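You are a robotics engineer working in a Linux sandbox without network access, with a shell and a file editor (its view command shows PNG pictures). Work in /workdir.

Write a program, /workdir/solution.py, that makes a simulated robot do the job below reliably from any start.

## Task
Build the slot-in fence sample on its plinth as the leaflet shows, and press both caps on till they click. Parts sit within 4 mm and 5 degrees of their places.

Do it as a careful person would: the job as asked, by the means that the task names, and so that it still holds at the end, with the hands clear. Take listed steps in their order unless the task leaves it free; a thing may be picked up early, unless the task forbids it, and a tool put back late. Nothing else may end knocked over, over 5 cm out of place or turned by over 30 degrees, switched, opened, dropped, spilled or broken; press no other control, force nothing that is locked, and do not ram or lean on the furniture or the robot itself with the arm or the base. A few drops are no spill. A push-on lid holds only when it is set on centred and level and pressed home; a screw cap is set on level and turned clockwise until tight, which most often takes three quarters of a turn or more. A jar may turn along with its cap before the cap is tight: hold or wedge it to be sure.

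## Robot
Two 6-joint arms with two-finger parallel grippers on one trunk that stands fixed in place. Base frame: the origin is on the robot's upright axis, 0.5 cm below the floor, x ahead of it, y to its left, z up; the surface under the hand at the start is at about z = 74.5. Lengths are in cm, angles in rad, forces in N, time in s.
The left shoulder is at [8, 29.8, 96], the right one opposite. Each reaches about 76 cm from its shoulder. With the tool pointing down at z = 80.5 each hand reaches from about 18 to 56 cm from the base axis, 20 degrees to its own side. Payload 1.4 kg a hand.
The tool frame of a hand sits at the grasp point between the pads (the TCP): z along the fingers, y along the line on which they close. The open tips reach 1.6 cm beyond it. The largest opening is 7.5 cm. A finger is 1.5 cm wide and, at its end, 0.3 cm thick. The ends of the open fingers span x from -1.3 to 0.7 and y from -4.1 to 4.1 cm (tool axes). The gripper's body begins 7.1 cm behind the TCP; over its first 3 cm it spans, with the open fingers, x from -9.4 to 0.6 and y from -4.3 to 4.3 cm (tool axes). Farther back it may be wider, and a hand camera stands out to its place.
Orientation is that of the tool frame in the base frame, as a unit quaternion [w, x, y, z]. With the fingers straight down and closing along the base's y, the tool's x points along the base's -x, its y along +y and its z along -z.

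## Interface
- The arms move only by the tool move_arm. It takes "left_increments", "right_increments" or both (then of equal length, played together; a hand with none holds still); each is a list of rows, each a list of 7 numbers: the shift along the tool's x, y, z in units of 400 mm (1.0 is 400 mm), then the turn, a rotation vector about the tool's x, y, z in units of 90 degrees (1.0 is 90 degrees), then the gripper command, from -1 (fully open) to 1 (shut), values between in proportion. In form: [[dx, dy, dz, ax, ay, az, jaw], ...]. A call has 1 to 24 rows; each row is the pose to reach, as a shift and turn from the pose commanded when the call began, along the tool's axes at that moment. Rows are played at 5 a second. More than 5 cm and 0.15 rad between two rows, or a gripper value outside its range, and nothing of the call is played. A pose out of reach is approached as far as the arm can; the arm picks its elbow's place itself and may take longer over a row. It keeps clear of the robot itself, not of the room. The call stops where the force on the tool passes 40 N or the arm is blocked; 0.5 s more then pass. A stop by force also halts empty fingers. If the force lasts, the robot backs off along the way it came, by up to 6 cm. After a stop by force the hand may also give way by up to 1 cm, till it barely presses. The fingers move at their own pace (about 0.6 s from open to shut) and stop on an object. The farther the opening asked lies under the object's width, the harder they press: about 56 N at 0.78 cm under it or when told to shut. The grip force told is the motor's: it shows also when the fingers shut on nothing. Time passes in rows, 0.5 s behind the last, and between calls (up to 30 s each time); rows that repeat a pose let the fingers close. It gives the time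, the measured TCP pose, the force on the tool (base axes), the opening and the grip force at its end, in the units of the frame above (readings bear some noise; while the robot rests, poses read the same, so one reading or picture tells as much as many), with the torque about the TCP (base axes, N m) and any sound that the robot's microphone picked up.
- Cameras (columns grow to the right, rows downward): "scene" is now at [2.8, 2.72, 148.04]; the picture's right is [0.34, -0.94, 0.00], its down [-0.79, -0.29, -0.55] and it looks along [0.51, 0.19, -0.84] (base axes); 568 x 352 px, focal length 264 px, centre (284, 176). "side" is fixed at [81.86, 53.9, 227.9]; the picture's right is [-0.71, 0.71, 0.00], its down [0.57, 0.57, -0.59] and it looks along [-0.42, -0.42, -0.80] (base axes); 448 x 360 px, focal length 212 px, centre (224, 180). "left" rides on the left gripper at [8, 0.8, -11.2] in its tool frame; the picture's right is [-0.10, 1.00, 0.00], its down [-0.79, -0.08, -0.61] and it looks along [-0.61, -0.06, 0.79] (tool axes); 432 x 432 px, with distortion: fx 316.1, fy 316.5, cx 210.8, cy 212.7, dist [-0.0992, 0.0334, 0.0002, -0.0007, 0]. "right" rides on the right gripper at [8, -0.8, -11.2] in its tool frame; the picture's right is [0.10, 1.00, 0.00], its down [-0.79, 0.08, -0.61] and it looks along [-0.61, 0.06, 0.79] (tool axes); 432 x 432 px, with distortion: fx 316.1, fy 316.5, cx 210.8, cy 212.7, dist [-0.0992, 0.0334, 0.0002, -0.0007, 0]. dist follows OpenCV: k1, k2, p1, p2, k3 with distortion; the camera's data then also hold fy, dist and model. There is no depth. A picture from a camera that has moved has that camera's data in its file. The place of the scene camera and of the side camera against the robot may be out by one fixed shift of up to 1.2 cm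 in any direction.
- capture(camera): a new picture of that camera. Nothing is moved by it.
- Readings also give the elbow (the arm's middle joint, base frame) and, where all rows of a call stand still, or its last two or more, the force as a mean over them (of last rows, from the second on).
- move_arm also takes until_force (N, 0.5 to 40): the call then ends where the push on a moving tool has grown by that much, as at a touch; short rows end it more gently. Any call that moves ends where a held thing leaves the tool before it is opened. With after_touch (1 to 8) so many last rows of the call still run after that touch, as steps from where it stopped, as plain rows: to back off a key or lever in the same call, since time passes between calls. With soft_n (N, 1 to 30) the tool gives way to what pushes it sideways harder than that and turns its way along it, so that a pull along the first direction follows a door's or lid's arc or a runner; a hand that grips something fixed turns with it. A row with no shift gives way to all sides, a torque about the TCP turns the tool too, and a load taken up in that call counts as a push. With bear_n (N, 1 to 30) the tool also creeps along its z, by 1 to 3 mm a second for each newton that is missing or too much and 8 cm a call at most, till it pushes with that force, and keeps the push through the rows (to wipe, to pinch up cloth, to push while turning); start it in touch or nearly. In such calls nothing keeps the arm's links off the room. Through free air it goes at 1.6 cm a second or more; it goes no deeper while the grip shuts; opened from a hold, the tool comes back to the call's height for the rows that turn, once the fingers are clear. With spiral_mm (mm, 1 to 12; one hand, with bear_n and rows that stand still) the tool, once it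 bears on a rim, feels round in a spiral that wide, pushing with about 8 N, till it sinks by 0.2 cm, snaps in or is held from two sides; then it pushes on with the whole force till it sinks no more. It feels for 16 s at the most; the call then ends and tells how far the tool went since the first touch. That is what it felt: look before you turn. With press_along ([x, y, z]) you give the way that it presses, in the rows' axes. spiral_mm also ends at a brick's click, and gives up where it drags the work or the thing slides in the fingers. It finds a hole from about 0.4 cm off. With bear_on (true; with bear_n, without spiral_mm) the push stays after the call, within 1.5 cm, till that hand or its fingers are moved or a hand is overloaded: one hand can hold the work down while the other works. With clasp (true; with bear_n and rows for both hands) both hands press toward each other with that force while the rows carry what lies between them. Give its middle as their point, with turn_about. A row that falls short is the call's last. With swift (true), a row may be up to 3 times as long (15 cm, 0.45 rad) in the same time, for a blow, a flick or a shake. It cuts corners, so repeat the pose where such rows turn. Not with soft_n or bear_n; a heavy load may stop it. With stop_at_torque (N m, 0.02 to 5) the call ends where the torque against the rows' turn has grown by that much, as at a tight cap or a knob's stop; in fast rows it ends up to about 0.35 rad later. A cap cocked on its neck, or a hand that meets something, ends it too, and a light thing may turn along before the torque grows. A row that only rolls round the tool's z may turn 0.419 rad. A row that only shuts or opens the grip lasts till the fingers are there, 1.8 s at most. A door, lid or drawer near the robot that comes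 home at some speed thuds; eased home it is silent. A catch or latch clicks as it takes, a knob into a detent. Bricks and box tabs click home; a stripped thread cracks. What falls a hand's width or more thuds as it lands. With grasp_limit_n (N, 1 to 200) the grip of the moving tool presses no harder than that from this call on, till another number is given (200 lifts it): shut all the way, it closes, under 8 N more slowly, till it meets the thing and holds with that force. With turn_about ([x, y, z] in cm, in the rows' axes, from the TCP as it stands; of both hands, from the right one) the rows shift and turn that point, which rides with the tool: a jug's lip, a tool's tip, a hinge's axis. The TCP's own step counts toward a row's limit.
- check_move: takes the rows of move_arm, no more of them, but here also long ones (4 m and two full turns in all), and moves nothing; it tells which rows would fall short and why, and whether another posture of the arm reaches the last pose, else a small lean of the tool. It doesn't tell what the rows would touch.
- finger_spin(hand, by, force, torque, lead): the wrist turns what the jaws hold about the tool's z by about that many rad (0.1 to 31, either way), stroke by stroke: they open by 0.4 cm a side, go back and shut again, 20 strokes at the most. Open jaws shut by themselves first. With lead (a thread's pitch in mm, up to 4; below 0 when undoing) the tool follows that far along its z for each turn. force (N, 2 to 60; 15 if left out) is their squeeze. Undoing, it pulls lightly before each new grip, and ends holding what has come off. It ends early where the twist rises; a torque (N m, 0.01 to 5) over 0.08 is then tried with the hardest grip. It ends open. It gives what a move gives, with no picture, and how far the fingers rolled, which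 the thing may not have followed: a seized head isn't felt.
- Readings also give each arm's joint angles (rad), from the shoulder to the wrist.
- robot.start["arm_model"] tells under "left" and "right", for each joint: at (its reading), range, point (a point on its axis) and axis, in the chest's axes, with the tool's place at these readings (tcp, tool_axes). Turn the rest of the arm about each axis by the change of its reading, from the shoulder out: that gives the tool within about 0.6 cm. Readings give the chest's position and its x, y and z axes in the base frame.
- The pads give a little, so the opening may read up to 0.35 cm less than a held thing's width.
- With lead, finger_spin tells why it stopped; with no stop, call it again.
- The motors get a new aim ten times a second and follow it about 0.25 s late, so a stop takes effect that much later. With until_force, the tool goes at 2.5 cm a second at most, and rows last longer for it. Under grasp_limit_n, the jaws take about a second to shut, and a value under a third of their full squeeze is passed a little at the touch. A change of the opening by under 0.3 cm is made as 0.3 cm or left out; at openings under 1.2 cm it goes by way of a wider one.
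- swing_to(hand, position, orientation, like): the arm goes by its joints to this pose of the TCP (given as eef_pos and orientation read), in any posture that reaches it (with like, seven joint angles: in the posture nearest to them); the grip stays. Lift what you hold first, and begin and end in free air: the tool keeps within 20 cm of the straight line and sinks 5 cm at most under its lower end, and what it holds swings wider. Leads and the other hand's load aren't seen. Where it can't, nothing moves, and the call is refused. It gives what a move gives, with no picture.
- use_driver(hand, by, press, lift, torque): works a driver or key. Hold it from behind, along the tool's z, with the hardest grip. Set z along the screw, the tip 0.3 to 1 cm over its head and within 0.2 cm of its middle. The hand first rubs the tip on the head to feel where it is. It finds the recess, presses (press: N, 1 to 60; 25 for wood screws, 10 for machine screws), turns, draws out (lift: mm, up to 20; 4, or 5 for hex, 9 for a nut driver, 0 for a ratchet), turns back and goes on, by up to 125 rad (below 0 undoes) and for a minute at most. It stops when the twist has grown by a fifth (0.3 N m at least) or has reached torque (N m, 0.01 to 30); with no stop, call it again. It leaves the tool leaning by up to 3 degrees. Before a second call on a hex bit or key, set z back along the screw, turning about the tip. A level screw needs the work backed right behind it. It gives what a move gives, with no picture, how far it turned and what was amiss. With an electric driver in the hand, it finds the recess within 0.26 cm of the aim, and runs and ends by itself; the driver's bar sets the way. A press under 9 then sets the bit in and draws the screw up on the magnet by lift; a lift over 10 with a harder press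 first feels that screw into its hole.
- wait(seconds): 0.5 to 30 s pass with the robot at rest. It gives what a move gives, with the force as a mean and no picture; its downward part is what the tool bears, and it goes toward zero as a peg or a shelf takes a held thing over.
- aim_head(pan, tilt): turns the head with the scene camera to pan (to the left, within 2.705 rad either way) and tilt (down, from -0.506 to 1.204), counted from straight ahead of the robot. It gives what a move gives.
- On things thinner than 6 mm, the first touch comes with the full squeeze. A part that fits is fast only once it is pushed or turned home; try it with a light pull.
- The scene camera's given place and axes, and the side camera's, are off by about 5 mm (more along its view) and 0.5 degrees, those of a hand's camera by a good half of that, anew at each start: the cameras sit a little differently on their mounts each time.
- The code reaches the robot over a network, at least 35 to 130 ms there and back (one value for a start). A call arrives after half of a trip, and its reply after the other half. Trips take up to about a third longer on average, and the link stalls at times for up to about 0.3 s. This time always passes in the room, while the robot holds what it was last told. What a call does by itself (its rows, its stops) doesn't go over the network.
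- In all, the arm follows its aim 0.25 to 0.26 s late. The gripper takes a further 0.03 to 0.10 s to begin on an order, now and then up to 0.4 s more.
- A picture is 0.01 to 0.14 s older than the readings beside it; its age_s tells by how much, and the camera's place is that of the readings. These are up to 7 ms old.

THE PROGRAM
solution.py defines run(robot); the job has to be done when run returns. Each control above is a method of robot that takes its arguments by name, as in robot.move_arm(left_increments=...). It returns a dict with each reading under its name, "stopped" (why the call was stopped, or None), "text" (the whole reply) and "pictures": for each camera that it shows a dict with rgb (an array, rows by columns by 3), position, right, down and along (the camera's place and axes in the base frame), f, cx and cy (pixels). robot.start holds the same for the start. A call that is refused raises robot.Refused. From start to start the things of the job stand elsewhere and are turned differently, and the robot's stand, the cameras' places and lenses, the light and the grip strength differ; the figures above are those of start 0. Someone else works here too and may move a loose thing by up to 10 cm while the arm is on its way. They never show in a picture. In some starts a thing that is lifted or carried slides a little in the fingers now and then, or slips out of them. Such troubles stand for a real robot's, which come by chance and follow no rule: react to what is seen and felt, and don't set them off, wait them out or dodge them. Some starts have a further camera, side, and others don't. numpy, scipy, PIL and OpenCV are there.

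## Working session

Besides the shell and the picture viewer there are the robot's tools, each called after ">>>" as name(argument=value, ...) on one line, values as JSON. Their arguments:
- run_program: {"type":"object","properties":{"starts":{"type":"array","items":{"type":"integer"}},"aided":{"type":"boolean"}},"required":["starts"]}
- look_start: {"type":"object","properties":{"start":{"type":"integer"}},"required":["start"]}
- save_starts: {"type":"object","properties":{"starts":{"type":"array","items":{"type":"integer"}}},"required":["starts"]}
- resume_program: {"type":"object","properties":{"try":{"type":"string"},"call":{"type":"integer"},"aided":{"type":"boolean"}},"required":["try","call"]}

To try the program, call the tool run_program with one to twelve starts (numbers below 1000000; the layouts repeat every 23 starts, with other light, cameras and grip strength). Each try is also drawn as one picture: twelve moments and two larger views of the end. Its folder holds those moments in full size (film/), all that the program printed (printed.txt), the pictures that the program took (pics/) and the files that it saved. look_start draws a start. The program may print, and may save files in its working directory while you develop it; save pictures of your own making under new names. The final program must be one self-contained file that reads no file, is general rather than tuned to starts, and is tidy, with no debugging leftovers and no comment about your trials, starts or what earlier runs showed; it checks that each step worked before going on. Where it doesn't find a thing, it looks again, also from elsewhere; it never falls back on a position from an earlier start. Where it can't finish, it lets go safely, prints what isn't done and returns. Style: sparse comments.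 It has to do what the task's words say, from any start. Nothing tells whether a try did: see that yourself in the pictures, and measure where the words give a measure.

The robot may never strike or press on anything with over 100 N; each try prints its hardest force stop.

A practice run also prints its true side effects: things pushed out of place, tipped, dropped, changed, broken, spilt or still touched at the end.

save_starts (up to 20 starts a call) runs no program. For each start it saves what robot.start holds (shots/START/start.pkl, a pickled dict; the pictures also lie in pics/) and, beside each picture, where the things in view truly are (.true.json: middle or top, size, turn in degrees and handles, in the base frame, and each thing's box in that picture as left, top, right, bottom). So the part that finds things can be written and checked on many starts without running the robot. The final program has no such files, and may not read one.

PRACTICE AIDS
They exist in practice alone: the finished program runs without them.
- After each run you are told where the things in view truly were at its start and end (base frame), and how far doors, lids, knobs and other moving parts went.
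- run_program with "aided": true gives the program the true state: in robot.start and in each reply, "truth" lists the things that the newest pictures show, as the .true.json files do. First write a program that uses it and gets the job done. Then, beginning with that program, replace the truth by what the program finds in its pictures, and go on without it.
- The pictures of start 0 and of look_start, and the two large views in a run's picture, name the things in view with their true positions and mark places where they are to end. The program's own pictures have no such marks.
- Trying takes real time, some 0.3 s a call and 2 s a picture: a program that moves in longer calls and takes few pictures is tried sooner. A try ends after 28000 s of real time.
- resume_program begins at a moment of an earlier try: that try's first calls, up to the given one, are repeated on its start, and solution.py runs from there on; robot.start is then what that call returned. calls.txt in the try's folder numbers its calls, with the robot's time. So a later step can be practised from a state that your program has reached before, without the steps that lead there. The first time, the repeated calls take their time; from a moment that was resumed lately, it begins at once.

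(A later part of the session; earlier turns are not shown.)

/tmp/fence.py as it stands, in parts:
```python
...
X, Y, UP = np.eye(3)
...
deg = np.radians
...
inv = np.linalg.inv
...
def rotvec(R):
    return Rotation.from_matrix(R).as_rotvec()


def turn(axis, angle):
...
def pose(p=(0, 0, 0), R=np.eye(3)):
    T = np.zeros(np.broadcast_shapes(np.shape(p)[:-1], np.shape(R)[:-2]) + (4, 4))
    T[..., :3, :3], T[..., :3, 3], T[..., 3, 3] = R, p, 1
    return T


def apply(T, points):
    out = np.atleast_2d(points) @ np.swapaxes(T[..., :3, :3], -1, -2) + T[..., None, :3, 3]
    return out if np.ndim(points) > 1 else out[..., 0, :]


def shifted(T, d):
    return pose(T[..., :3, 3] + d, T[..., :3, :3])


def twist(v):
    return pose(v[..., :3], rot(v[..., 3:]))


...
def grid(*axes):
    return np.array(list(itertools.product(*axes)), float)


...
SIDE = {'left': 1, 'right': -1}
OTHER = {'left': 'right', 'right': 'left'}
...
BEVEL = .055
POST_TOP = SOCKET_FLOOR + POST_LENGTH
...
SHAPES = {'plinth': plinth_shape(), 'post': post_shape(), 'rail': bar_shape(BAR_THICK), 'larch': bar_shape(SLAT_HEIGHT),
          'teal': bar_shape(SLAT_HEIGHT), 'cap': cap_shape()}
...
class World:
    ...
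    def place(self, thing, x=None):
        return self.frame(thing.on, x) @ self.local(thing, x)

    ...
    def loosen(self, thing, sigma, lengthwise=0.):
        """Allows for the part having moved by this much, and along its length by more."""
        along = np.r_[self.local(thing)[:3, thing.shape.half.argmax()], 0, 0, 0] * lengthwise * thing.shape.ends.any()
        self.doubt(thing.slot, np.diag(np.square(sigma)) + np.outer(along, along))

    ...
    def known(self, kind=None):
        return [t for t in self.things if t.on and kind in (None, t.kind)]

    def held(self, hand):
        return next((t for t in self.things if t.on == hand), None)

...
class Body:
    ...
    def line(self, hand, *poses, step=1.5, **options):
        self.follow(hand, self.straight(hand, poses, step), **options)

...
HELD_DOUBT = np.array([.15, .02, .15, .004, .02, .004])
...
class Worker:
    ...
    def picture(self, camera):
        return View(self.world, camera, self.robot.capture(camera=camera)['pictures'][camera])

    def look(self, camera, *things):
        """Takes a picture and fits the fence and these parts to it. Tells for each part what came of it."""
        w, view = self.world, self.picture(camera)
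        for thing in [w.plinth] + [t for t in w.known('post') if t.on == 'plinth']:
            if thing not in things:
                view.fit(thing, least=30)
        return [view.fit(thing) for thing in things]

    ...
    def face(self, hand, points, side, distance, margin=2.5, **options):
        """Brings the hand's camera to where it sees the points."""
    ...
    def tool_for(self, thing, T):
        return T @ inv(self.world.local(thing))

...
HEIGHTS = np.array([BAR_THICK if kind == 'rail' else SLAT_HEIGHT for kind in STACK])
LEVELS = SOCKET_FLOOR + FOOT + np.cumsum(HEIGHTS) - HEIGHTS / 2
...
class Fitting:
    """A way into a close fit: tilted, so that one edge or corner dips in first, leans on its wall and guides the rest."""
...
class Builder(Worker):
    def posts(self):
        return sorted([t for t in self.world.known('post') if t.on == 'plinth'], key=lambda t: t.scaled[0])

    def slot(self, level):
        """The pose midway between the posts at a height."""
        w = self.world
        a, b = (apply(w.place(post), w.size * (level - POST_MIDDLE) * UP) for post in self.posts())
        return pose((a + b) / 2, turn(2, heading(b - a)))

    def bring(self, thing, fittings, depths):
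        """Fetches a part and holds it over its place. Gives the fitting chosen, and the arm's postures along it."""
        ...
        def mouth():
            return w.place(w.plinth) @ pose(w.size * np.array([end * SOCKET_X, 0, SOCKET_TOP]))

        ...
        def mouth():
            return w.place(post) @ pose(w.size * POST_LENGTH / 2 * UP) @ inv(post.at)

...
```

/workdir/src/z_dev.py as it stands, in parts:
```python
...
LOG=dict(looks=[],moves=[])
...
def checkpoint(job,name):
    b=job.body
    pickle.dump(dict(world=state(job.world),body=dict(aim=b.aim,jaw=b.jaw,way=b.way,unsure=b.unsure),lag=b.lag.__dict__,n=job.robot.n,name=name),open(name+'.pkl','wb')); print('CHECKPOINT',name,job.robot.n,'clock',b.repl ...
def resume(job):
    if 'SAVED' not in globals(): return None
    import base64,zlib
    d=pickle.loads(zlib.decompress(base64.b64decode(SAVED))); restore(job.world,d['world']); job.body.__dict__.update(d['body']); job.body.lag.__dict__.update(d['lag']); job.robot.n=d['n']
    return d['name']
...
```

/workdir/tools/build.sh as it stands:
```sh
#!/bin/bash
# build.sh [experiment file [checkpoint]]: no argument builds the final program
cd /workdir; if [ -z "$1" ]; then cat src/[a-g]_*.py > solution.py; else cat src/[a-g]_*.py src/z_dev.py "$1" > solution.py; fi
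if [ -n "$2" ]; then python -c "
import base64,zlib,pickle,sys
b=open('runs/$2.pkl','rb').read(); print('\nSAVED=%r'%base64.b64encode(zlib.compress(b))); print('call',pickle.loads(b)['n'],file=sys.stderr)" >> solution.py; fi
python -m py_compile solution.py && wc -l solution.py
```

```bash
cd /workdir && cat tools/lib.py tools/show.py tools/moves.py tools/plan.py tools/stats.py; ls runs; ls runs/013_start0; tail -60 runs/013_start0/printed.txt | cut -c1-260
```

```text
import glob,pickle,os,sys,time
_src=''.join(open(f).read() for f in sorted(glob.glob('/workdir/src/[a-g]_*.py')))
open('/tmp/fence.py','w').write(_src); sys.path.insert(0,'/tmp')
from fence import *
np.set_printoptions(precision=3,suppress=True,linewidth=220)
KIND={'fence plinth':'plinth','grooved post':'post','fence rail':'rail','larch slat':'larch','teal slat':'teal','pyramid cap':'cap'}
def meas(r,h):
    w,x,y,z=r[h+'_orientation']; return pose(r[h+'_eef_pos'],Rotation.from_quat([x,y,z,w]).as_matrix())
def take(w,r):
    for h in SIDE: w.moved(h,np.delete(np.array(r[h+'_joint angles']),2)); w.opening[h]=r[h+'_opening']
def decode(p): return {**p,'rgb':cv2.imdecode(p['rgb'],1)} if p['rgb'].ndim<3 else p
def canvas(v,sc=2): return cv2.resize((255*(v.rgb[...,::-1].clip(0,255)/255)**.7).astype(np.uint8),None,fx=sc,fy=sc,interpolation=cv2.INTER_CUBIC)
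def dots(im,l,ok,sc=2):
    for p,a,f in zip(l['u'],l['agree'],l['found']): cv2.circle(im,tuple(np.round((p+.5)*sc-.5).astype(int)),0,((0,255,0) if ok else (255,200,0)) if a else (0,0,255) if f else (255,0,255),2)
def sheet(ims,cols,out='/workdir/v/a.png'):
    h=max(i.shape[0] for i in ims);w=max(i.shape[1] for i in ims); M=np.zeros((-(-len(ims)//cols)*h,cols*w,3),np.uint8)
    for k,i in enumerate(ims): M[k//cols*h:k//cols*h+i.shape[0],k%cols*w:k%cols*w+i.shape[1]]=i
    cv2.imwrite(out,M)
import zlib
def load(run): return pickle.load(open(f'/workdir/runs/{run}/log.pkl','rb'))
def world_of(l):
    d=pickle.loads(zlib.decompress(l['world'])); w=World(74.)
    for k,v in d.items():
        if k!='things': setattr(w,k,v)
    w.P=w.L.astype(float)@w.L.T.astype(float)
    for t,e in zip(w.things,d['things']): t.__dict__.update(e)
    return w
def view_of(l): w=world_of(l); return w,View(w,l['cam'],decode(l['pic']))
from lib import *
# show.py run cols scale rows(0=all) looks...
L=pickle.load(open(f'/workdir/runs/{sys.argv[1]}/log.pkl','rb'))['looks']; sc=float(sys.argv[3]); ims=[]
for k in sys.argv[5:]:
    l=L[int(k)]; im=cv2.imdecode(l['pic']['rgb'],1)[...,::-1]; im=cv2.resize((255*(im/255)**.7).astype(np.uint8),None,fx=sc,fy=sc,interpolation=cv2.INTER_CUBIC)
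    if not os.environ.get('RAW'):
        for ok,a in l['fits']: dots(im,a,ok,sc)
    cv2.putText(im,k+l['cam'][0],(3,16),0,.6,(0,255,255),2); ims.append(im[:int(int(sys.argv[4])*sc) or None])
sheet(ims,int(sys.argv[2]))
from lib import *
M=pickle.load(open(f'/workdir/runs/{sys.argv[1]}/log.pkl','rb'))['moves']; a,b=int(sys.argv[2]),int(sys.argv[3]); hand=sys.argv[4]
f=lambda v:' '.join('%4.0f'%x for x in np.clip(1000*v,-999,9999))
for m in M:
    if a<=m['n']<=b and m['h']==hand:
        print('%3d r%2d'%(m['n'],len(m['aims'])),''.join('-0+'[int(k)+1] for k in m['way']),'dq',f(m['q']-m['q0']),'| lag',f(m['aims'][-1]-m['q']),'| res',f(m['aims'][-1]-m['q']-m['expect']),m['F'],'%.1f'%m['op'])
from lib import *
os.chdir('/workdir'); from stats import truth
class R: pass
def setup(i):
    r=R(); r.start=pickle.load(open(f'shots/{i}/start.pkl','rb')); job=Worker(r); w=job.world; T=truth(i)
    p=[t for t in T if 'plinth' in t['name']][0]; w.x[w.slots['size']]=p['size'][0]/34; w.x[w.slots['table']]=p['foot_top_z'][0]
    for t in T:
        k=KIND.get(t['name'])
        if k: w.put_on_table([a for a in w.things if a.kind==k and not a.on][0],pose(t['centre'],turn(2,deg(t['yaw']))),.3,.02)
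    return job,w
def plan(job,thing,courses):
    import io,contextlib
    job.pick=job.hand_over=lambda *a:None; o=io.StringIO()
    try:
        with contextlib.redirect_stdout(o): job.fetch(thing,courses)
    except Trouble: return thing.kind[0]+' XXX'
    t=o.getvalue().split('cost')[1].split(); return '%s %s%s%.1f%s'%(thing.kind[0],'D' if t[-1]=='None' else 'H',t[1][0],float(t[0]),'' if int(t[3])==0 else '/'+t[3])
if __name__=='__main__':
  for i in map(int,sys.argv[1:]):
    job,w=setup(i); P=w.place(w.plinth); s=w.size; out=[]; t0=time.time()
    for sx in (-1,1):
        c=[t for t in w.known('post') if t.on=='table']
        if not c: out.append('?'); continue
        post=min(c,key=lambda t:-sx*(inv(P)@w.place(t))[0,3]); at=np.array([sx*SOCKET_X,0,SOCKET_FLOOR+POST_LENGTH/2])
        out.append(plan(job,post,[[P@pose(s*at+l*UP,turn(2,k*np.pi)) for l in (5,0)] for k in (0,1)])); w.put(post,'plinth',pose(),[.1]*6,at)
    z=SOCKET_FLOOR+FOOT
    for kind in STACK:
        c=[t for t in w.known(kind) if t.on=='table']; h=SHAPES[kind].half[2]+BEVEL
        if c:
            bar=min(c,key=lambda t:w.place(t)[0,3])
            out.append(plan(job,bar,[[P@pose(l*UP,turn(2,k*np.pi)) for l in np.linspace(s*(POST_TOP+h)+2.5,s*(z+h)+2.2,4)] for k in (0,1)])); w.put(bar,'plinth',pose(),[.1]*6,(z+h)*UP)
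        else: out.append('?')
        z+=2*h
    for sx in (-1,1):
        c=[t for t in w.known('cap') if t.on=='table']
        if not c: out.append('?'); continue
        cap=min(c,key=lambda t:-sx*(inv(P)@w.place(t))[0,3]); at=np.array([sx*SOCKET_X,0,POST_TOP+.2])
        out.append(plan(job,cap,[[P@pose(s*at+l*UP,turn(2,k*QUARTER)) for l in (3,0)] for k in range(4)])); w.put(cap,'plinth',pose(),[.1]*6,at)
    print(i,' | '.join(out),'%.0fs'%(time.time()-t0),flush=True)
import json,glob,pickle,numpy as np
def truth(i):
    seen={}
    for c in ['scene','side','left','right']:
        try: t=json.load(open(f'shots/{i}/pics/000_{c}.true.json'))
        except: continue
        for th in t['things']:
            seen[(th['name'],tuple(th['centre']))]=th
    return list(seen.values())
if __name__=='__main__':
  for i in range(25):
    s=pickle.load(open(f'shots/{i}/start.pkl','rb'))
    T=truth(i)
    print('==',i,list(s['pictures']),s['left_eef_pos'],s['right_eef_pos'],s['chest position'],s['pictures']['scene']['f'],s['pictures']['scene']['position'],s['pictures']['left']['f'])
    print('   '+' | '.join(f"{t['name'].split()[-1] if 'slat' not in t['name'] else t['name'].split()[0]} {t['centre'][0]:.0f},{t['centre'][1]:.0f} y{t['yaw']:.0f}"+(f" T{t['tilt']}" if t['tilt'] else '') for t in sorted(T,key=lambda t:t['name'])))
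    print('   ',{t['name'].split()[-1]:t['size'] for t in T}, T[0]['foot_top_z'])
004_start0
005_start0
006_start0
007_start0
007_start6
008_start0
009_start0
010_start0
011_start0
012_start0
013_start0
bar0.pkl
bar1.pkl
calls.txt
film
film.png
log.pkl
pics
post-1.pkl
post1.pkl
printed.txt
solution.py
  look 17 @ 125 l | larch n87 s6.7 0.97 z1 + n8 s8.8 1.00 z0
  look 18 @ 127 l | larch n59 s6.8 0.98 z0 + n16 s4.0 0.69 z0
  took larch left off [-0.04  0.11  0.02] opening 1.69 1.6679735382566208
  look 19 @ 134 r | plinth n165 s1.6 0.84 z1 | post n38 s0.3 1.00 z0 + n10 s0.2 0.90 z0 | larch n67 s7.7 0.96 z1 + n14 s5.5 0.79 z0
  look 20 @ 136 r | plinth n161 s1.0 0.95 z0 | larch n65 s5.6 0.95 z0
  took larch right off [-0.05  0.01  0.06] opening 2.87 2.85233344707789
low [ 0. -1.  0.] grip right [ 0.    1.   -0.   -1.77 -1.12 -0.  ]
  look 21 @ 146 l | post n48 s1.7 1.00 z1 + n94 s1.8 0.97 z0 | larch n44 s6.1 0.93 z1 + n37 s9.5 0.96 z1
  look 22 @ 149 l | plinth n135 s1.3 0.97 z3 | post n56 s0.7 0.93 z1 + n56 s0.6 0.88 z2 | post n36 s0.5 0.88 z1 +! n19 s0.4 0.47 z0 | larch! n51 s2.1 0.49 z2
miss mm [ 0.02 -0.85  2.36 -0.01 -0.38  1.87] true [53.1, 24.1, 102.1] y-76.0 t21
miss mm [ 0.27 -0.55  1.93  0.27 -0.51  1.92] true [53.1, 24.1, 102.0] y-76.0 t20
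miss mm [ 0.38 -0.76  2.2   0.38 -0.61  1.73] true [53.1, 24.0, 101.8] y-76.0 t20
ENTERED larch off mm [2.46 1.84 3.38] deg [ 0.41  0.58 -0.31] [-1.9, -5.7, 0.6]
down off mm [1.01 0.2  2.43] deg [ 0.53  0.59 -0.12] [-2.8, -2.5, 1.5]
  look 23 @ 157 r | plinth n167 s3.8 0.77 z1 | post n37 s0.7 1.00 z1 + n12 s0.5 0.92 z1 | larch n56 s2.2 0.89 z0
end off mm [-0.25  0.34 -0.53] deg [-0.06  0.04 -0.04] true [53.3, 24.1, 83.4] y-76.0 t0 [([50.7, 34.7, 88.4], -76.0, 0, [77.2, 99.6]), ([55.9, 13.6, 88.4], -76.0, 0, [77.2, 99.6])]
CHECKPOINT bar1 157 clock 347.8 real 290
fetch larch [38.4  -7.5  76.15] cost 1.65 left tip -0 [40.16 -9.15 84.  ]
  look 24 @ 162 l | larch n114 s9.5 0.98 z7 + n29 s13.5 0.72 z1
  look 25 @ 164 l | larch n80 s11.7 0.82 z0 + n44 s8.1 0.50 z1
  took larch left off [ 0.   -0.06 -0.07] opening 1.71 1.6678493960005494
  look 26 @ 170 r | larch n56 s6.0 0.84 z0 + n16 s7.8 0.88 z1
  look 27 @ 172 r | plinth n40 s1.6 0.88 z3 | larch n55 s4.1 0.93 z0 + n18 s2.1 0.94 z1
  took larch right off [-0.02  0.03  0.07] opening 2.86 2.8521211564743125
low [0. 1. 0.] grip right [-0.17  0.99 -0.    2.34 -1.1  -0.  ]
  look 28 @ 181 l | post n72 s1.7 0.99 z1 + n94 s1.7 1.00 z0 | larch n42 s4.1 1.00 z1 + n36 s9.0 1.00 z0
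  look 29 @ 185 l | plinth n76 s1.8 0.79 z1 | post n34 s0.9 1.00 z1 + n68 s0.9 0.95 z1 | larch n50 s2.7 0.84 z0 + n43 s1.1 0.76 z12
miss mm [-0.75 -0.61 -1.38 -0.65 -1.76 -1.03] true [53.4, 24.6, 101.7] y-77.0 t19
miss mm [-3.48 -2.94 -0.46 -3.55 -1.78  0.31] true [53.5, 24.6, 101.9] y-76.0 t19
miss mm [-0.16 -0.48 -2.56 -0.13 -0.67 -2.05] true [53.9, 24.2, 101.7] y-77.0 t19
HANGS larch off mm [ 1.05  1.86 10.93] deg [ 1.38  0.96 -0.26] [0.5, 0.3, 0.9]
  look 30 @ 190 l | plinth n64 s0.4 1.00 z0 | post n34 s0.3 1.00 z0 + n66 s0.4 0.90 z0 | larch n51 s1.2 0.71 z7 + n48 s1.7 0.60 z1
low [0. 1. 0.] grip right [-0.17  0.99 -0.    2.13 -1.13  0.09]
  look 31 @ 195 l | plinth n67 s1.6 1.00 z1 | post n120 s1.2 0.95 z1 + n118 s0.7 0.97 z2 | larch n33 s2.7 1.00 z1 + n35 s8.0 0.94 z0
  look 32 @ 198 l | plinth n32 s1.4 1.00 z0 | larch n35 s2.4 0.68 z1 + n49 s1.2 0.79 z2
miss mm [-0.29  1.06  3.18 -0.2  -0.03  3.31] true [53.6, 24.4, 102.1] y-77.0 t19
miss mm [-0.31  0.63 -0.49 -0.29  0.47 -0.17] true [53.7, 24.3, 101.7] y-76.0 t19
HANGS larch off mm [1.65 0.84 7.43] deg [ 0.65  0.91 -0.2 ] [-0.6, -0.8, 1.2]
  look 33 @ 201 l | plinth n31 s0.5 1.00 z0 | larch! n26 s1.2 0.27 z1
low [0. 1. 0.] grip right [-0.17  0.99 -0.    2.19 -1.16  0.1 ]
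  look 34 @ 207 l | plinth n153 s1.2 0.92 z4 | post n79 s1.0 0.90 z1 + n99 s0.7 0.93 z3 | larch n34 s2.5 0.54 z1 + n33 s7.7 1.00 z0
  look 35 @ 211 l | plinth n86 s1.5 0.97 z1 | post n50 s0.8 1.00 z4 + n62 s0.8 0.94 z2 | larch n30 s2.3 0.65 z2 + n49 s1.0 0.86 z1
miss mm [-0.47 -1.64  2.45 -0.35 -2.92  3.24] true [53.2, 24.5, 102.2] y-77.0 t19
miss mm [-3.09 -3.51  0.01 -3.23 -1.9  -0.12] true [53.4, 24.5, 101.6] y-76.0 t19
miss mm [ 0.5  -0.49 -3.79  0.54 -0.65 -3.11] true [53.8, 24.1, 101.3] y-77.0 t20
HANGS larch off mm [ 0.52  1.05 10.95] deg [ 1.45  0.94 -0.1 ] [0.4, 0.8, 0.8]
  look 36 @ 216 l | plinth n87 s0.3 1.00 z0 | post n51 s0.3 1.00 z0 + n59 s0.4 0.94 z0 | larch! n35 s1.2 0.39 z6
Traceback (most recent call last):
  File "solution.py", line 1307, in run
    try: experiment(job)
         ~~~~~~~~~~^^^^^
  File "solution.py", line 1319, in experiment
    job.slide_in(level); checkpoint(job,'bar%d'%level)
    ~~~~~~~~~~~~^^^^^^^
  File "solution.py", line 1194, in slide_in
    fitting, hand = self.insert(bar, fittings, np.linspace(0, depth - 2.2, 3), views), bar.on
                    ~~~~~~~~~~~^^^^^^^^^^^^^^^^^^^^^^^^^^^^^^^^^^^^^^^^^^^^^^^^^^^^^^
  File "solution.py", line 1159, in insert
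    raise Trouble(f'the {thing.kind} does not go in')
<run_path>.Trouble: the larch does not go in
```

View /workdir/start0/pics/000_scene.png

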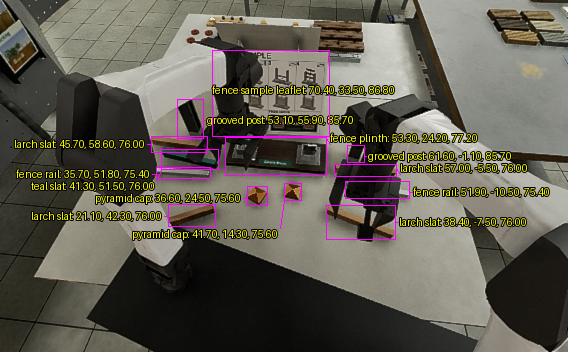

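```bash
cd /workdir && cat > src/x5.py <<'EOF'
def barpose(w,kind,M,spin,low,first,roll,pitch,xoff,y,depth):
    half=(SHAPES[kind].half+BEVEL)*w.size; corner=half*[first,low,-1]
    return M@pose([first*(half[0]+xoff),low*y,-depth],turn(1,first*deg(pitch))@turn(0,-low*deg(roll)))@pose(-corner)@spin
def barpath(w,kind,M,spin,low,first,roll,deep,bias):
    G=.965*w.size; y=lambda r:G*np.cos(2*deg(r)); d=G*np.sin(2*deg(roll))
    y0=min(y(roll),.35)
    P=[(roll,4.5,-.35,y0,-.7),(roll,4.5,-.35,y0,d),(roll,4.5,-.35,y0,d),(roll,4.5,.35,y0,d),(roll,4.5,.35,y0,d),(roll,0,.35,y0,d+deep/2),(roll,0,.35,y0,d+deep/2),(roll,0,0,y(roll)+bias,d+deep)]
    P+=[(r,0,0,y(r)+bias,.7+deep) for r in (20,14) if r<roll]+[(0,0,0,.9+bias,1.+deep),(0,0,0,.9,1.6)]
    return [barpose(w,kind,M,spin,low,first,*p) for p in P]
def experiment(job):
    w,body=job.world,job.body
    name=resume(job); level=2; kind='larch'
    depth = w.size * (POST_TOP + HEIGHTS[level] / 2 - LEVELS[level])
    bar = w.held('right') or min([t for t in w.known(kind) if t.on == 'table'], key=lambda t: w.place(t)[0, 3])
    if name!='hold':
        fittings = [Fitting(w, kind, lambda: job.slot(POST_TOP), turn(2, spin), (0, 1)) for spin in (0, np.pi)]
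        f,ahead=job.bring(bar,fittings,np.linspace(0, depth - 2.2, 3)); eye=OTHER[bar.on]; e=SIDE[eye]
        w.loosen(bar, HELD_DOUBT, .4)
        for points,side,distance in [(grid(-e * np.array([7, 13]), (-2, 2), (-3, 3)), [-.2 * e, -1, .6], 18),(grid(-e * np.array([12, 9, -9]), (-2, 2), (-2, 2)), [-e, 0, .7], 27)]:
            job.face(eye, apply(f.mouth(), points * w.size), f.mouth()[:3, :3] @ side, distance, spread=.25, own=[bar, w.plinth, *job.posts()], others=ahead)
            job.look(eye,bar)
        checkpoint(job,'hold')
    hand=bar.on; eye=OTHER[hand]; rng=np.random.default_rng(1)
    spin=pose(R=turn(2,np.pi*(w.place(bar)[:3,0]@job.slot(POST_TOP)[:3,0]<0)))
    for k in range(30):
        roll,deep,bias=[(40,.3,.35),(30,.3,.35),(22,.3,.35)][k%3]; first=rng.choice([1,-1])
        err=rng.uniform(-1,1,6)*[.2,.15,.2,.01,.006,.006]; M=job.slot(POST_TOP)
        P=barpath(w,kind,M@twist(err),spin,1,first,roll,deep,bias)
        try:
            body.line(hand,job.tool_for(bar,shifted(P[0],1.*UP)),job.tool_for(bar,P[0]),step=1.2)
            w.loosen(bar,HELD_DOUBT/2,.1)
            if k%3==0: job.look(eye,bar)
            M=job.slot(POST_TOP); P=barpath(w,kind,M@twist(err),spin,1,first,roll,deep,bias); N=barpath(w,kind,M,spin,1,first,roll,deep,bias)
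            o=lambda T:np.round(10*(w.place(bar)-T)[:3,3]@M[:3,:3],1)
            a=o(N[0])
            body.line(hand,*[job.tool_for(bar,T) for T in P[1:8]],step=.6,free=False); b=o(N[7])
            body.line(hand,*[job.tool_for(bar,T) for T in P[8:]],step=.6,free=False); c=o(N[-1])
            print(k,roll,first,'err',np.round(10*err[:3],1),'start',a,'seat',b,'end',c,'IN' if c[2]<8 else 'HANG',body.reply[hand+'_wrist_force'],np.degrees(rotvec((inv(M)@w.place(bar)@spin)[:3,:3])))
            if c[2]>=8: job.picture(eye); print('pic',len(LOG['looks'])-1)
            body.line(hand,job.tool_for(bar,shifted(N[-1],3.5*UP)),free=False)
        except Trouble as e: print(k,roll,e)
EOF
tools/build.sh src/x5.py 013_start0/bar1
```

```text
1352 solution.pycall 157
```

>>> resume_program(try="013_start0", call=157, aided=true)

```text
start 0: the program ran to its end; ended at 621 s after 111 calls; force stops 0; side effects: slot larch1 is still touched; picture: runs/014_start0/film.png
truly, at the start (base frame, cm): fence plinth middle [53.3, 24.2, 77.2], turned -76.0 degrees; grooved post middle [53.1, 55.9, 85.7], turned -74.0 degrees; grooved post middle [61.6, -1.1, 85.7], turned -93.0 degrees; fence rail middle [35.7, 51.8, 75.4], turned -75.0 degrees; larch slat middle [38.4, -7.5, 76.0], turned -94.0 degrees; larch slat middle [21.1, 42.3, 76.0], turned -49.0 degrees; larch slat middle [57.0, -5.5, 76.0], turned -76.0 degrees; teal slat middle [41.3, 51.5, 76.0], turned -85.0 degrees; larch slat middle [45.7, 58.6, 76.0], turned -79.0 degrees; fence rail middle [51.9, -10.5, 75.4], turned -83.0 degrees; pyramid cap middle [36.6, 24.5, 75.6], turned -101.0 degrees; pyramid cap middle [41.7, 14.3, 75.6], turned -83.0 degrees; fence sample leaflet middle [70.4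, 33.5, 86.8], turned -73.0 degrees
truly, at the end (base frame, cm): fence plinth middle [53.3, 24.2, 77.2], turned -76.0 degrees; grooved post middle [50.7, 34.7, 88.4], turned -76.0 degrees; grooved post middle [55.9, 13.7, 88.4], turned -76.0 degrees; fence rail middle [53.3, 24.1, 81.0], turned 104.0 degrees; larch slat middle [53.3, 24.5, 102.4], turned -77.0 degrees; larch slat middle [53.3, 24.1, 83.4], turned -76.0 degrees; larch slat middle [57.0, -5.5, 76.0], turned -76.0 degrees; teal slat middle [41.3, 51.5, 76.0], turned -85.0 degrees; larch slat middle [45.7, 58.6, 76.0], turned -79.0 degrees; fence rail middle [51.9, -10.5, 75.4], turned -83.0 degrees; pyramid cap middle [36.6, 24.5, 75.6], turned -101.0 degrees; pyramid cap middle [41.7, 14.3, 75.6], turned -83.0 degrees; fence sample leaflet middle [70.4, 33.5, 86.8], turned -73.0 degrees
.1  1.3 14.9] HANG [1.2, 1.9, -0.1] [ 0.58  0.81 -0.35]
pic 7
6 40 a straight move is out of reach
7 30 1 err [ 0.   0.8 -1.4] start [-0.2 -0.9  5. ] seat [-0.2  0.9  1.5] end [0.1 1.3 3.5] IN [0.3, 1.9, -1.1] [0.6  0.23 0.33]
8 22 -1 err [ 1.2 -0.9 -1.7] start [1.6 0.3 0.7] seat [ 0.1 -2.7  1.5] end [ 0.6 -1.   1.3] IN [1.7, 2.9, -1.3] [0.33 0.29 0.34]
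9 40 a straight move is out of reach
10 30 -1 err [-1.1  0.4  1.2] start [-0.5 -0.5  2.5] seat [-3.9  1.9  9.3] end [ 0.5  2.3 13.5] HANG [2.0, 2.9, -0.3] [ 1.69  0.57 -0.24]
pic 8
11 22 1 err [ 1.6 -0.2  0.4] start [0.4 0.1 2.3] seat [-0.6 -2.   2.7] end [ 0.7 -1.   3.3] IN [1.1, 2.2, -1.1] [-0.42  0.05  0.62]
12 40 a straight move is out of reach
13 30 -1 err [-1.7  1.  -1.3] start [-1.9  1.1  4.1] seat [-5.  -0.4  3.2] end [-1.8  1.4  0.1] IN [1.1, 0.1, 1.0] [-0.2   0.08  0.17]
14 22 -1 err [-0.4 -1.5 -1. ] start [-1.1 -1.2 -0.8] seat [-0.8 -2.1  1.8] end [ 0.5 -1.5 -0.3] IN [1.5, 1.1, -2.3] [-0.35 -0.5   0.17]
15 40 a straight move is out of reach
16 30 1 err [-0.6  0.1 -1.2] start [ 0.2 -0.9  6.7] seat [-1.5  0.4  4.9] end [-0.2 -0.3  1.7] IN [2.2, 1.4, -1.5] [ 0.74 -0.18 -0.07]
17 22 -1 err [-1.7 -0.7  1.1] start [-2.6 -1.   1.7] seat [-1.4 -1.1  4.6] end [-0.6  0.3  4.9] IN [1.4, 2.3, -1.0] [ 0.54 -0.   -0.06]
18 40 a straight move is out of reach
19 30 1 err [-0.2 -0.4 -1.6] start [-0.7 -1.3  1.9] seat [-2.  -0.2  4.3] end [-0.2 -0.2 -1.4] IN [1.1, 1.7, -1.3] [-0.46 -0.45 -0.06]
20 22 -1 err [0.3 1.4 1.1] start [0.9 2.2 1. ] seat [ 0.  -0.1  4. ] end [0.1 2.  7.9] IN [0.7, 1.9, -1.8] [0.79 0.32 0.22]
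21 40 a straight move is out of reach
22 30 1 err [ 0.   0.9 -0.8] start [ 0.3 -0.2  6.4] seat [-0.3  0.8  3.6] end [-0.1  0.8  2.8] IN [1.4, 2.5, -1.5] [ 0.59  0.03 -0.12]
23 22 1 err [ 1.9 -0.3 -0.8] start [1.2 0.3 3. ] seat [-0.9 -1.5  2. ] end [ 0.5 -1.5 -0.8] IN [1.8, 1.8, -1.0] [ 0.11 -0.46  0.45]
24 40 a straight move is out of reach
25 30 1 err [ 0.8  0.1 -0.8] start [ 0.7 -0.3  6.6] seat [-0.5 -0.2  2.9] end [ 0.1 -0.   0.2] IN [3.5, 4.5, -1.5] [-0.3  -0.   -0.18]
26 22 1 err [ 1.  -0.4  0.6] start [0.6 0.8 4.4] seat [-0.7 -1.6  1.5] end [ 0.8 -1.3  0.8] IN [1.3, 1.8, -0.8] [-0.4  -0.27  0.34]
27 40 a straight move is out of reach
28 30 -1 err [ 1.6 -1.4 -0.8] start [ 1.4 -1.8 -1.1] seat [ 0.3 -0.2  4.8] end [ 1.1 -2.2 -0.9] IN [1.3, 1.5, -1.2] [ 0.32 -0.43  0.45]
29 22 1 err [0.4 0.9 0.5] start [-0.2  2.1  0.3] seat [-2.6 -0.5  2.1] end [-0.1  0.7  1.2] IN [1.3, 2.3, -1.4] [-0.29 -0.06 -0.12]
```

```bash
cd /workdir && head -30 runs/014_start0/printed.txt | cut -c1-220; cd tools; export OMP_NUM_THREADS=1; RAW=1 python show.py 014_start0 2 1.8 0 5 6 7 8; python moves.py 014_start0 186 215 right
```

```text
fetch larch [38.4  -7.5  76.15] cost 1.67 left tip -0 [43.36 -8.37 94.6 ]
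  look 0 @ 162 l | larch n114 s9.5 0.94 z7 + n27 s13.5 0.62 z1
  look 1 @ 164 l | larch n80 s11.6 0.88 z0 + n47 s8.0 0.61 z3
  took larch left off [-0.07 -0.01 -0.07] opening 1.71 1.6678493960005494
  look 2 @ 172 r | larch n55 s6.2 0.87 z4 + n16 s7.9 1.00 z1
  look 3 @ 174 r | larch n56 s4.1 0.93 z1 + n19 s2.1 0.89 z0
  took larch right off [-0.   -0.02  0.15] opening 2.87 2.8521211564743125
low [0. 1. 0.] grip right [-0.17  0.98 -0.    2.32 -1.06  0.  ]
  look 4 @ 183 l | post n50 s1.4 1.00 z1 + n84 s1.8 1.00 z0 | larch n69 s3.8 0.99 z2 + n31 s7.8 0.94 z0
  look 5 @ 185 l | plinth n82 s1.5 0.97 z1 | post n68 s0.8 0.93 z2 + n68 s0.9 0.96 z4 | post n55 s0.4 0.87 z0 + n12 s0.3 0.57 z0 | larch n41 s2.3 0.59 z4 + n50 s1.0 1.00 z2
CHECKPOINT hold 185 clock 407.6 real 300
0 40 a straight move is out of reach
1 30 -1 err [-0.4  0.1 -1.9] start [0.1 0.4 3.1] seat [-3.2  1.9  8.7] end [-0.1  0.3 11.3] HANG [0.9, 3.3, -0.3] [ 1.42  1.14 -0.18]
pic 6
2 22 1 err [-0.8 -0.1 -1.5] start [-1.6  1.3  4.2] seat [-1.8 -1.4  0.4] end [-0.1  0.2  1.7] IN [0.1, 1.6, -0.9] [ 0.06 -0.24 -0.18]
3 40 a straight move is out of reach
4 30 1 err [-0.9 -1.   1.9] start [-1.3 -1.9  7.3] seat [ 0.1 -0.2  3.2] end [ 0.  -0.9  4.9] IN [3.0, 2.9, -1.1] [ 0.21 -0.13 -0.01]
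5 22 -1 err [1.1 0.3 1.7] start [0.8 0.1 2.7] seat [-0.4 -0.2  4.8] end [ 3.1  1.3 14.9] HANG [1.2, 1.9, -0.1] [ 0.58  0.81 -0.35]
pic 7
6 40 a straight move is out of reach
7 30 1 err [ 0.   0.8 -1.4] start [-0.2 -0.9  5. ] seat [-0.2  0.9  1.5] end [0.1 1.3 3.5] IN [0.3, 1.9, -1.1] [0.6  0.23 0.33]
8 22 -1 err [ 1.2 -0.9 -1.7] start [1.6 0.3 0.7] seat [ 0.1 -2.7  1.5] end [ 0.6 -1.   1.3] IN [1.7, 2.9, -1.3] [0.33 0.29 0.34]
9 40 a straight move is out of reach
10 30 -1 err [-1.1  0.4  1.2] start [-0.5 -0.5  2.5] seat [-3.9  1.9  9.3] end [ 0.5  2.3 13.5] HANG [2.0, 2.9, -0.3] [ 1.69  0.57 -0.24]
pic 8
11 22 1 err [ 1.6 -0.2  0.4] start [0.4 0.1 2.3] seat [-0.6 -2.   2.7] end [ 0.7 -1.   3.3] IN [1.1, 2.2, -1.1] [-0.42  0.05  0.62]
12 40 a straight move is out of reach
13 30 -1 err [-1.7  1.  -1.3] start [-1.9  1.1  4.1] seat [-5.  -0.4  3.2] end [-1.8  1.4  0.1] IN [1.1, 0.1, 1.0] [-0.2   0.08  0.17]
14 22 -1 err [-0.4 -1.5 -1. ] start [-1.1 -1.2 -0.8] seat [-0.8 -2.1  1.8] end [ 0.5 -1.5 -0.3] IN [1.5, 1.1, -2.3] [-0.35 -0.5   0.17]
15 40 a straight move is out of reach
186 r 5 --+--+ dq  -21   84 -366  462  -47   28 | lag   -3  -21    1  -19   -9   11 | res    1    5   -2    6   -2    1 [-1.7, -1.6, -2.1] 2.9
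187 r15 -+---- dq  -10  -14  160 -197  -44   53 | lag   -6   15   -8   -4  -10   -5 | res   -2    4    9   20   -3   -3 [-1.9, -1.9, -0.5] 2.9
188 r17 +-+-+- dq   38    0  527 -999  117 -316 | lag    4  -13    8  -16    7   -5 | res    0   12    4   10   -1   -4 [0.9, 3.3, -0.3] 2.9
190 r 3 +--+-- dq   -1  -56  -21  112   -3   -5 | lag    4  -31  -21    3  -10    3 | res    0   -6   -5    9   -3    4 [-0.3, 0.3, -1.6] 2.9
191 r 8 -++--+ dq  -23  -42 -277  688  -86  314 | lag   -4   12    8  -14  -10    9 | res   -0    2    5   11   -2   -2 [0.7, 2.1, 1.0] 2.9
192 r15 -+-+-- dq   -4   45  -19   15   12  -63 | lag   -3   15  -17   -5   -1   -6 | res    0    4   -1   -2    7   -4 [-5.7, -6.0, -1.8] 2.9
193 r14 +-+-+- dq   28   56  319 -787   77 -251 | lag    5  -21    5  -26    9    1 | res    2    4    0   -3    1    3 [0.1, 1.6, -0.9] 2.9
194 r 4 +--+-+ dq    0  -64  -30   95   -9    7 | lag    2  -26  -14   -6   -5    9 | res   -1   -1    2   -2    3   -1 [0.4, 0.1, -2.1] 2.9
195 r10 --+--+ dq  -40   17 -502  998 -146  366 | lag   -4  -20    6  -24   -8   11 | res   -1    5    2   -2    0    1 [0.9, 3.4, 1.1] 2.9
196 r15 ++-++- dq    5   49  -14   -2   35  -56 | lag    5   12  -14   -3    9   -3 | res    2    1    2   -0    1   -1 [-5.5, -7.7, -1.2] 2.9
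197 r17 +-+-+- dq   35  -12  551 -999  117 -317 | lag    4  -19    3  -23    7   -1 | res    1    5   -2    0   -1    0 [3.0, 2.9, -1.1] 2.9
198 r 4 +--+++ dq   -1  -54  -35   98    3    7 | lag    3  -26  -14   -9    4    9 | res    0   -1    2   -5   -4   -1 [0.4, 0.4, -2.5] 2.9
199 r 8 -++--+ dq  -18  -25 -380  838  -40  188 | lag   -5   16   -0  -18  -10   11 | res   -1    5   -5    5   -3    1 [-0.2, -0.2, 0.2] 2.9
200 r14 -+-+-- dq  -12   32   70 -124  -40   54 | lag   -6   12   -5  -12   -8    0 | res   -2    1   12   -9    0    2 [-4.4, -2.8, -0.9] 2.9
201 r13 +-+-+- dq   26   36  340 -805   78 -239 | lag    5  -11    7  -17    4   -0 | res    2   13    3    7   -4    1 [1.2, 1.9, -0.1] 2.9
203 r 3 +--+-- dq    4  -36  -26   82   -5   -7 | lag    3  -32  -18    0   -7    0 | res    0   -8   -2    4    1    1 [1.2, 0.3, -1.5] 2.9
204 r 9 --+--+ dq  -42    0 -470  964 -152  372 | lag   -6  -12   -3  -17  -11    7 | res   -2   12   -7    4   -3   -3 [4.3, 6.4, 0.6] 2.9
205 r15 ++-++- dq    5   54  -19   -4   30  -58 | lag    4   16  -21    8   11   -5 | res    1    4   -5    9    3   -3 [-4.0, -4.9, -1.7] 2.9
206 r17 +-+-+- dq   33    8  512 -999  115 -316 | lag    5  -19    8  -29   12   -0 | res    2    5    4   -6    4    1 [0.3, 1.9, -1.1] 2.9
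207 r 4 +--+++ dq    4  -68  -25  105   11    4 | lag    3  -26  -17   -1    6   11 | res    0   -2    0    2   -1    1 [-0.1, -1.4, -3.6] 2.9
208 r 8 -++--+ dq  -20  -36 -337  789  -40  185 | lag   -3   12    9  -21   -9    7 | res    1   -0    6    1   -1   -3 [-0.5, 0.4, 0.1] 2.9
209 r14 -+-+-- dq   -8   29   79 -127  -35   56 | lag   -8   18  -16   -6  -12   -5 | res   -4    6    0   -4   -4   -3 [-3.4, -3.1, -0.9] 2.9
210 r13 +-+-+- dq   26   70  298 -772   66 -241 | lag    3  -20    8  -33    8   -3 | res   -0    4    4  -11    1   -2 [1.7, 2.9, -1.3] 2.9
211 r 4 +--++- dq    2  -66  -36  110    7   -4 | lag    3  -23  -20   -1    8    2 | res    0    1   -4    2    1    3 [-0.2, -0.1, -1.9] 2.9
212 r 9 --+--+ dq  -25   82 -678 1162  -65  262 | lag   -4  -18   -9  -14   -9   10 | res    0    7  -13    6   -1    1 [-1.9, -2.3, -2.5] 2.9
213 r14 -+---- dq  -12  -11  149 -188  -49   54 | lag   -5   12   -1  -12   -6   -7 | res   -1   -0   16    8    2   -5 [-0.3, 0.3, -0.7] 2.9
214 r17 +-+-+- dq   35   -8  541 -999  117 -324 | lag    7  -14   12  -14    7   -0 | res    3    9    8    8   -1    1 [2.0, 2.9, -0.3] 2.9
```

View /workdir/v/a.png

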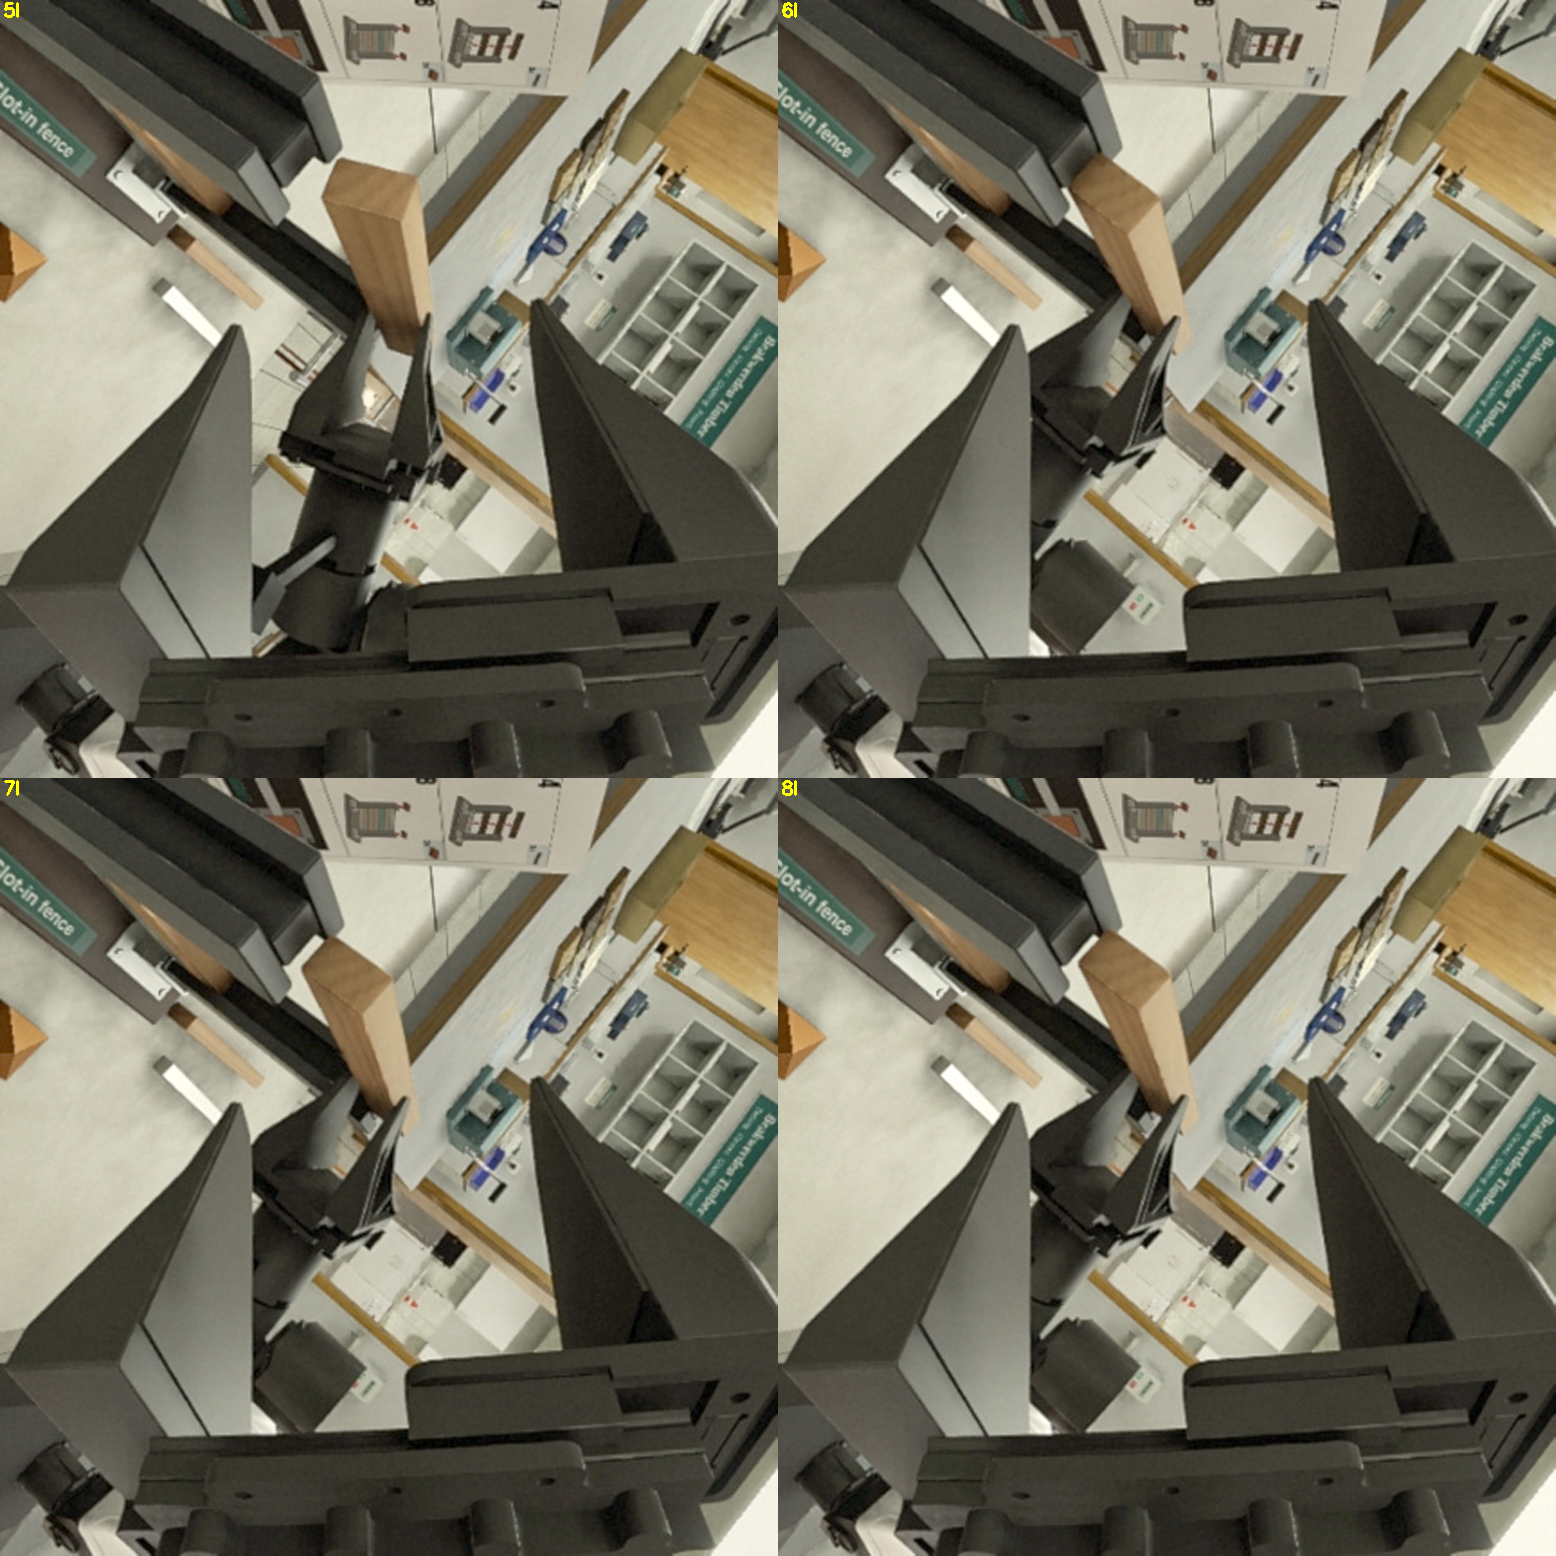

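```bash
cd /workdir && python - <<'EOF'
s=open('src/x5.py').read()
a=s.index("    P=[(roll,4.5"); b=s.index("    return [barpose")
s=s[:a]+"""    P=[(roll,5,-.35,y0,-.7),(roll,5,-.35,y0,d+deep),(roll,5,-.35,y0,d+deep),(roll,5,.35,y0,d+deep),(roll,5,.35,y0,d+deep),(roll,0,.35,y0,d+deep),(roll,0,.35,y0,d+deep),(roll,0,0,y(roll)+bias,d+deep)]
    P+=[(14,0,0,.8+bias,.7+deep),(0,0,0,.9+bias,1.+deep),(0,0,0,.9,2.)]
"""+s[b:]
s=s.replace("[(40,.3,.35),(30,.3,.35),(22,.3,.35)][k%3]","[(22,.7,.45),(22,1.,.6),(17,.7,.45)][k%3]").replace("[.2,.15,.2,.01,.006,.006]","[.3,.3,.3,.02,.015,.012]").replace("range(30)","range(36)").replace("c[2]<8","c[2]<11").replace("c[2]>=8","c[2]>=11").replace("min(y(roll),.35)",".2")
s=s.replace("'err',np.round(10*err[:3],1)","'err',np.round(err*[10,10,10,57,57,57],1)").replace(",body.reply[hand+'_wrist_force'],np.degrees(",",np.degrees(")
open('src/x5.py','w').write(s)
EOF
tools/build.sh src/x5.py 014_start0/hold
```

```text
1352 solution.pycall 185
```

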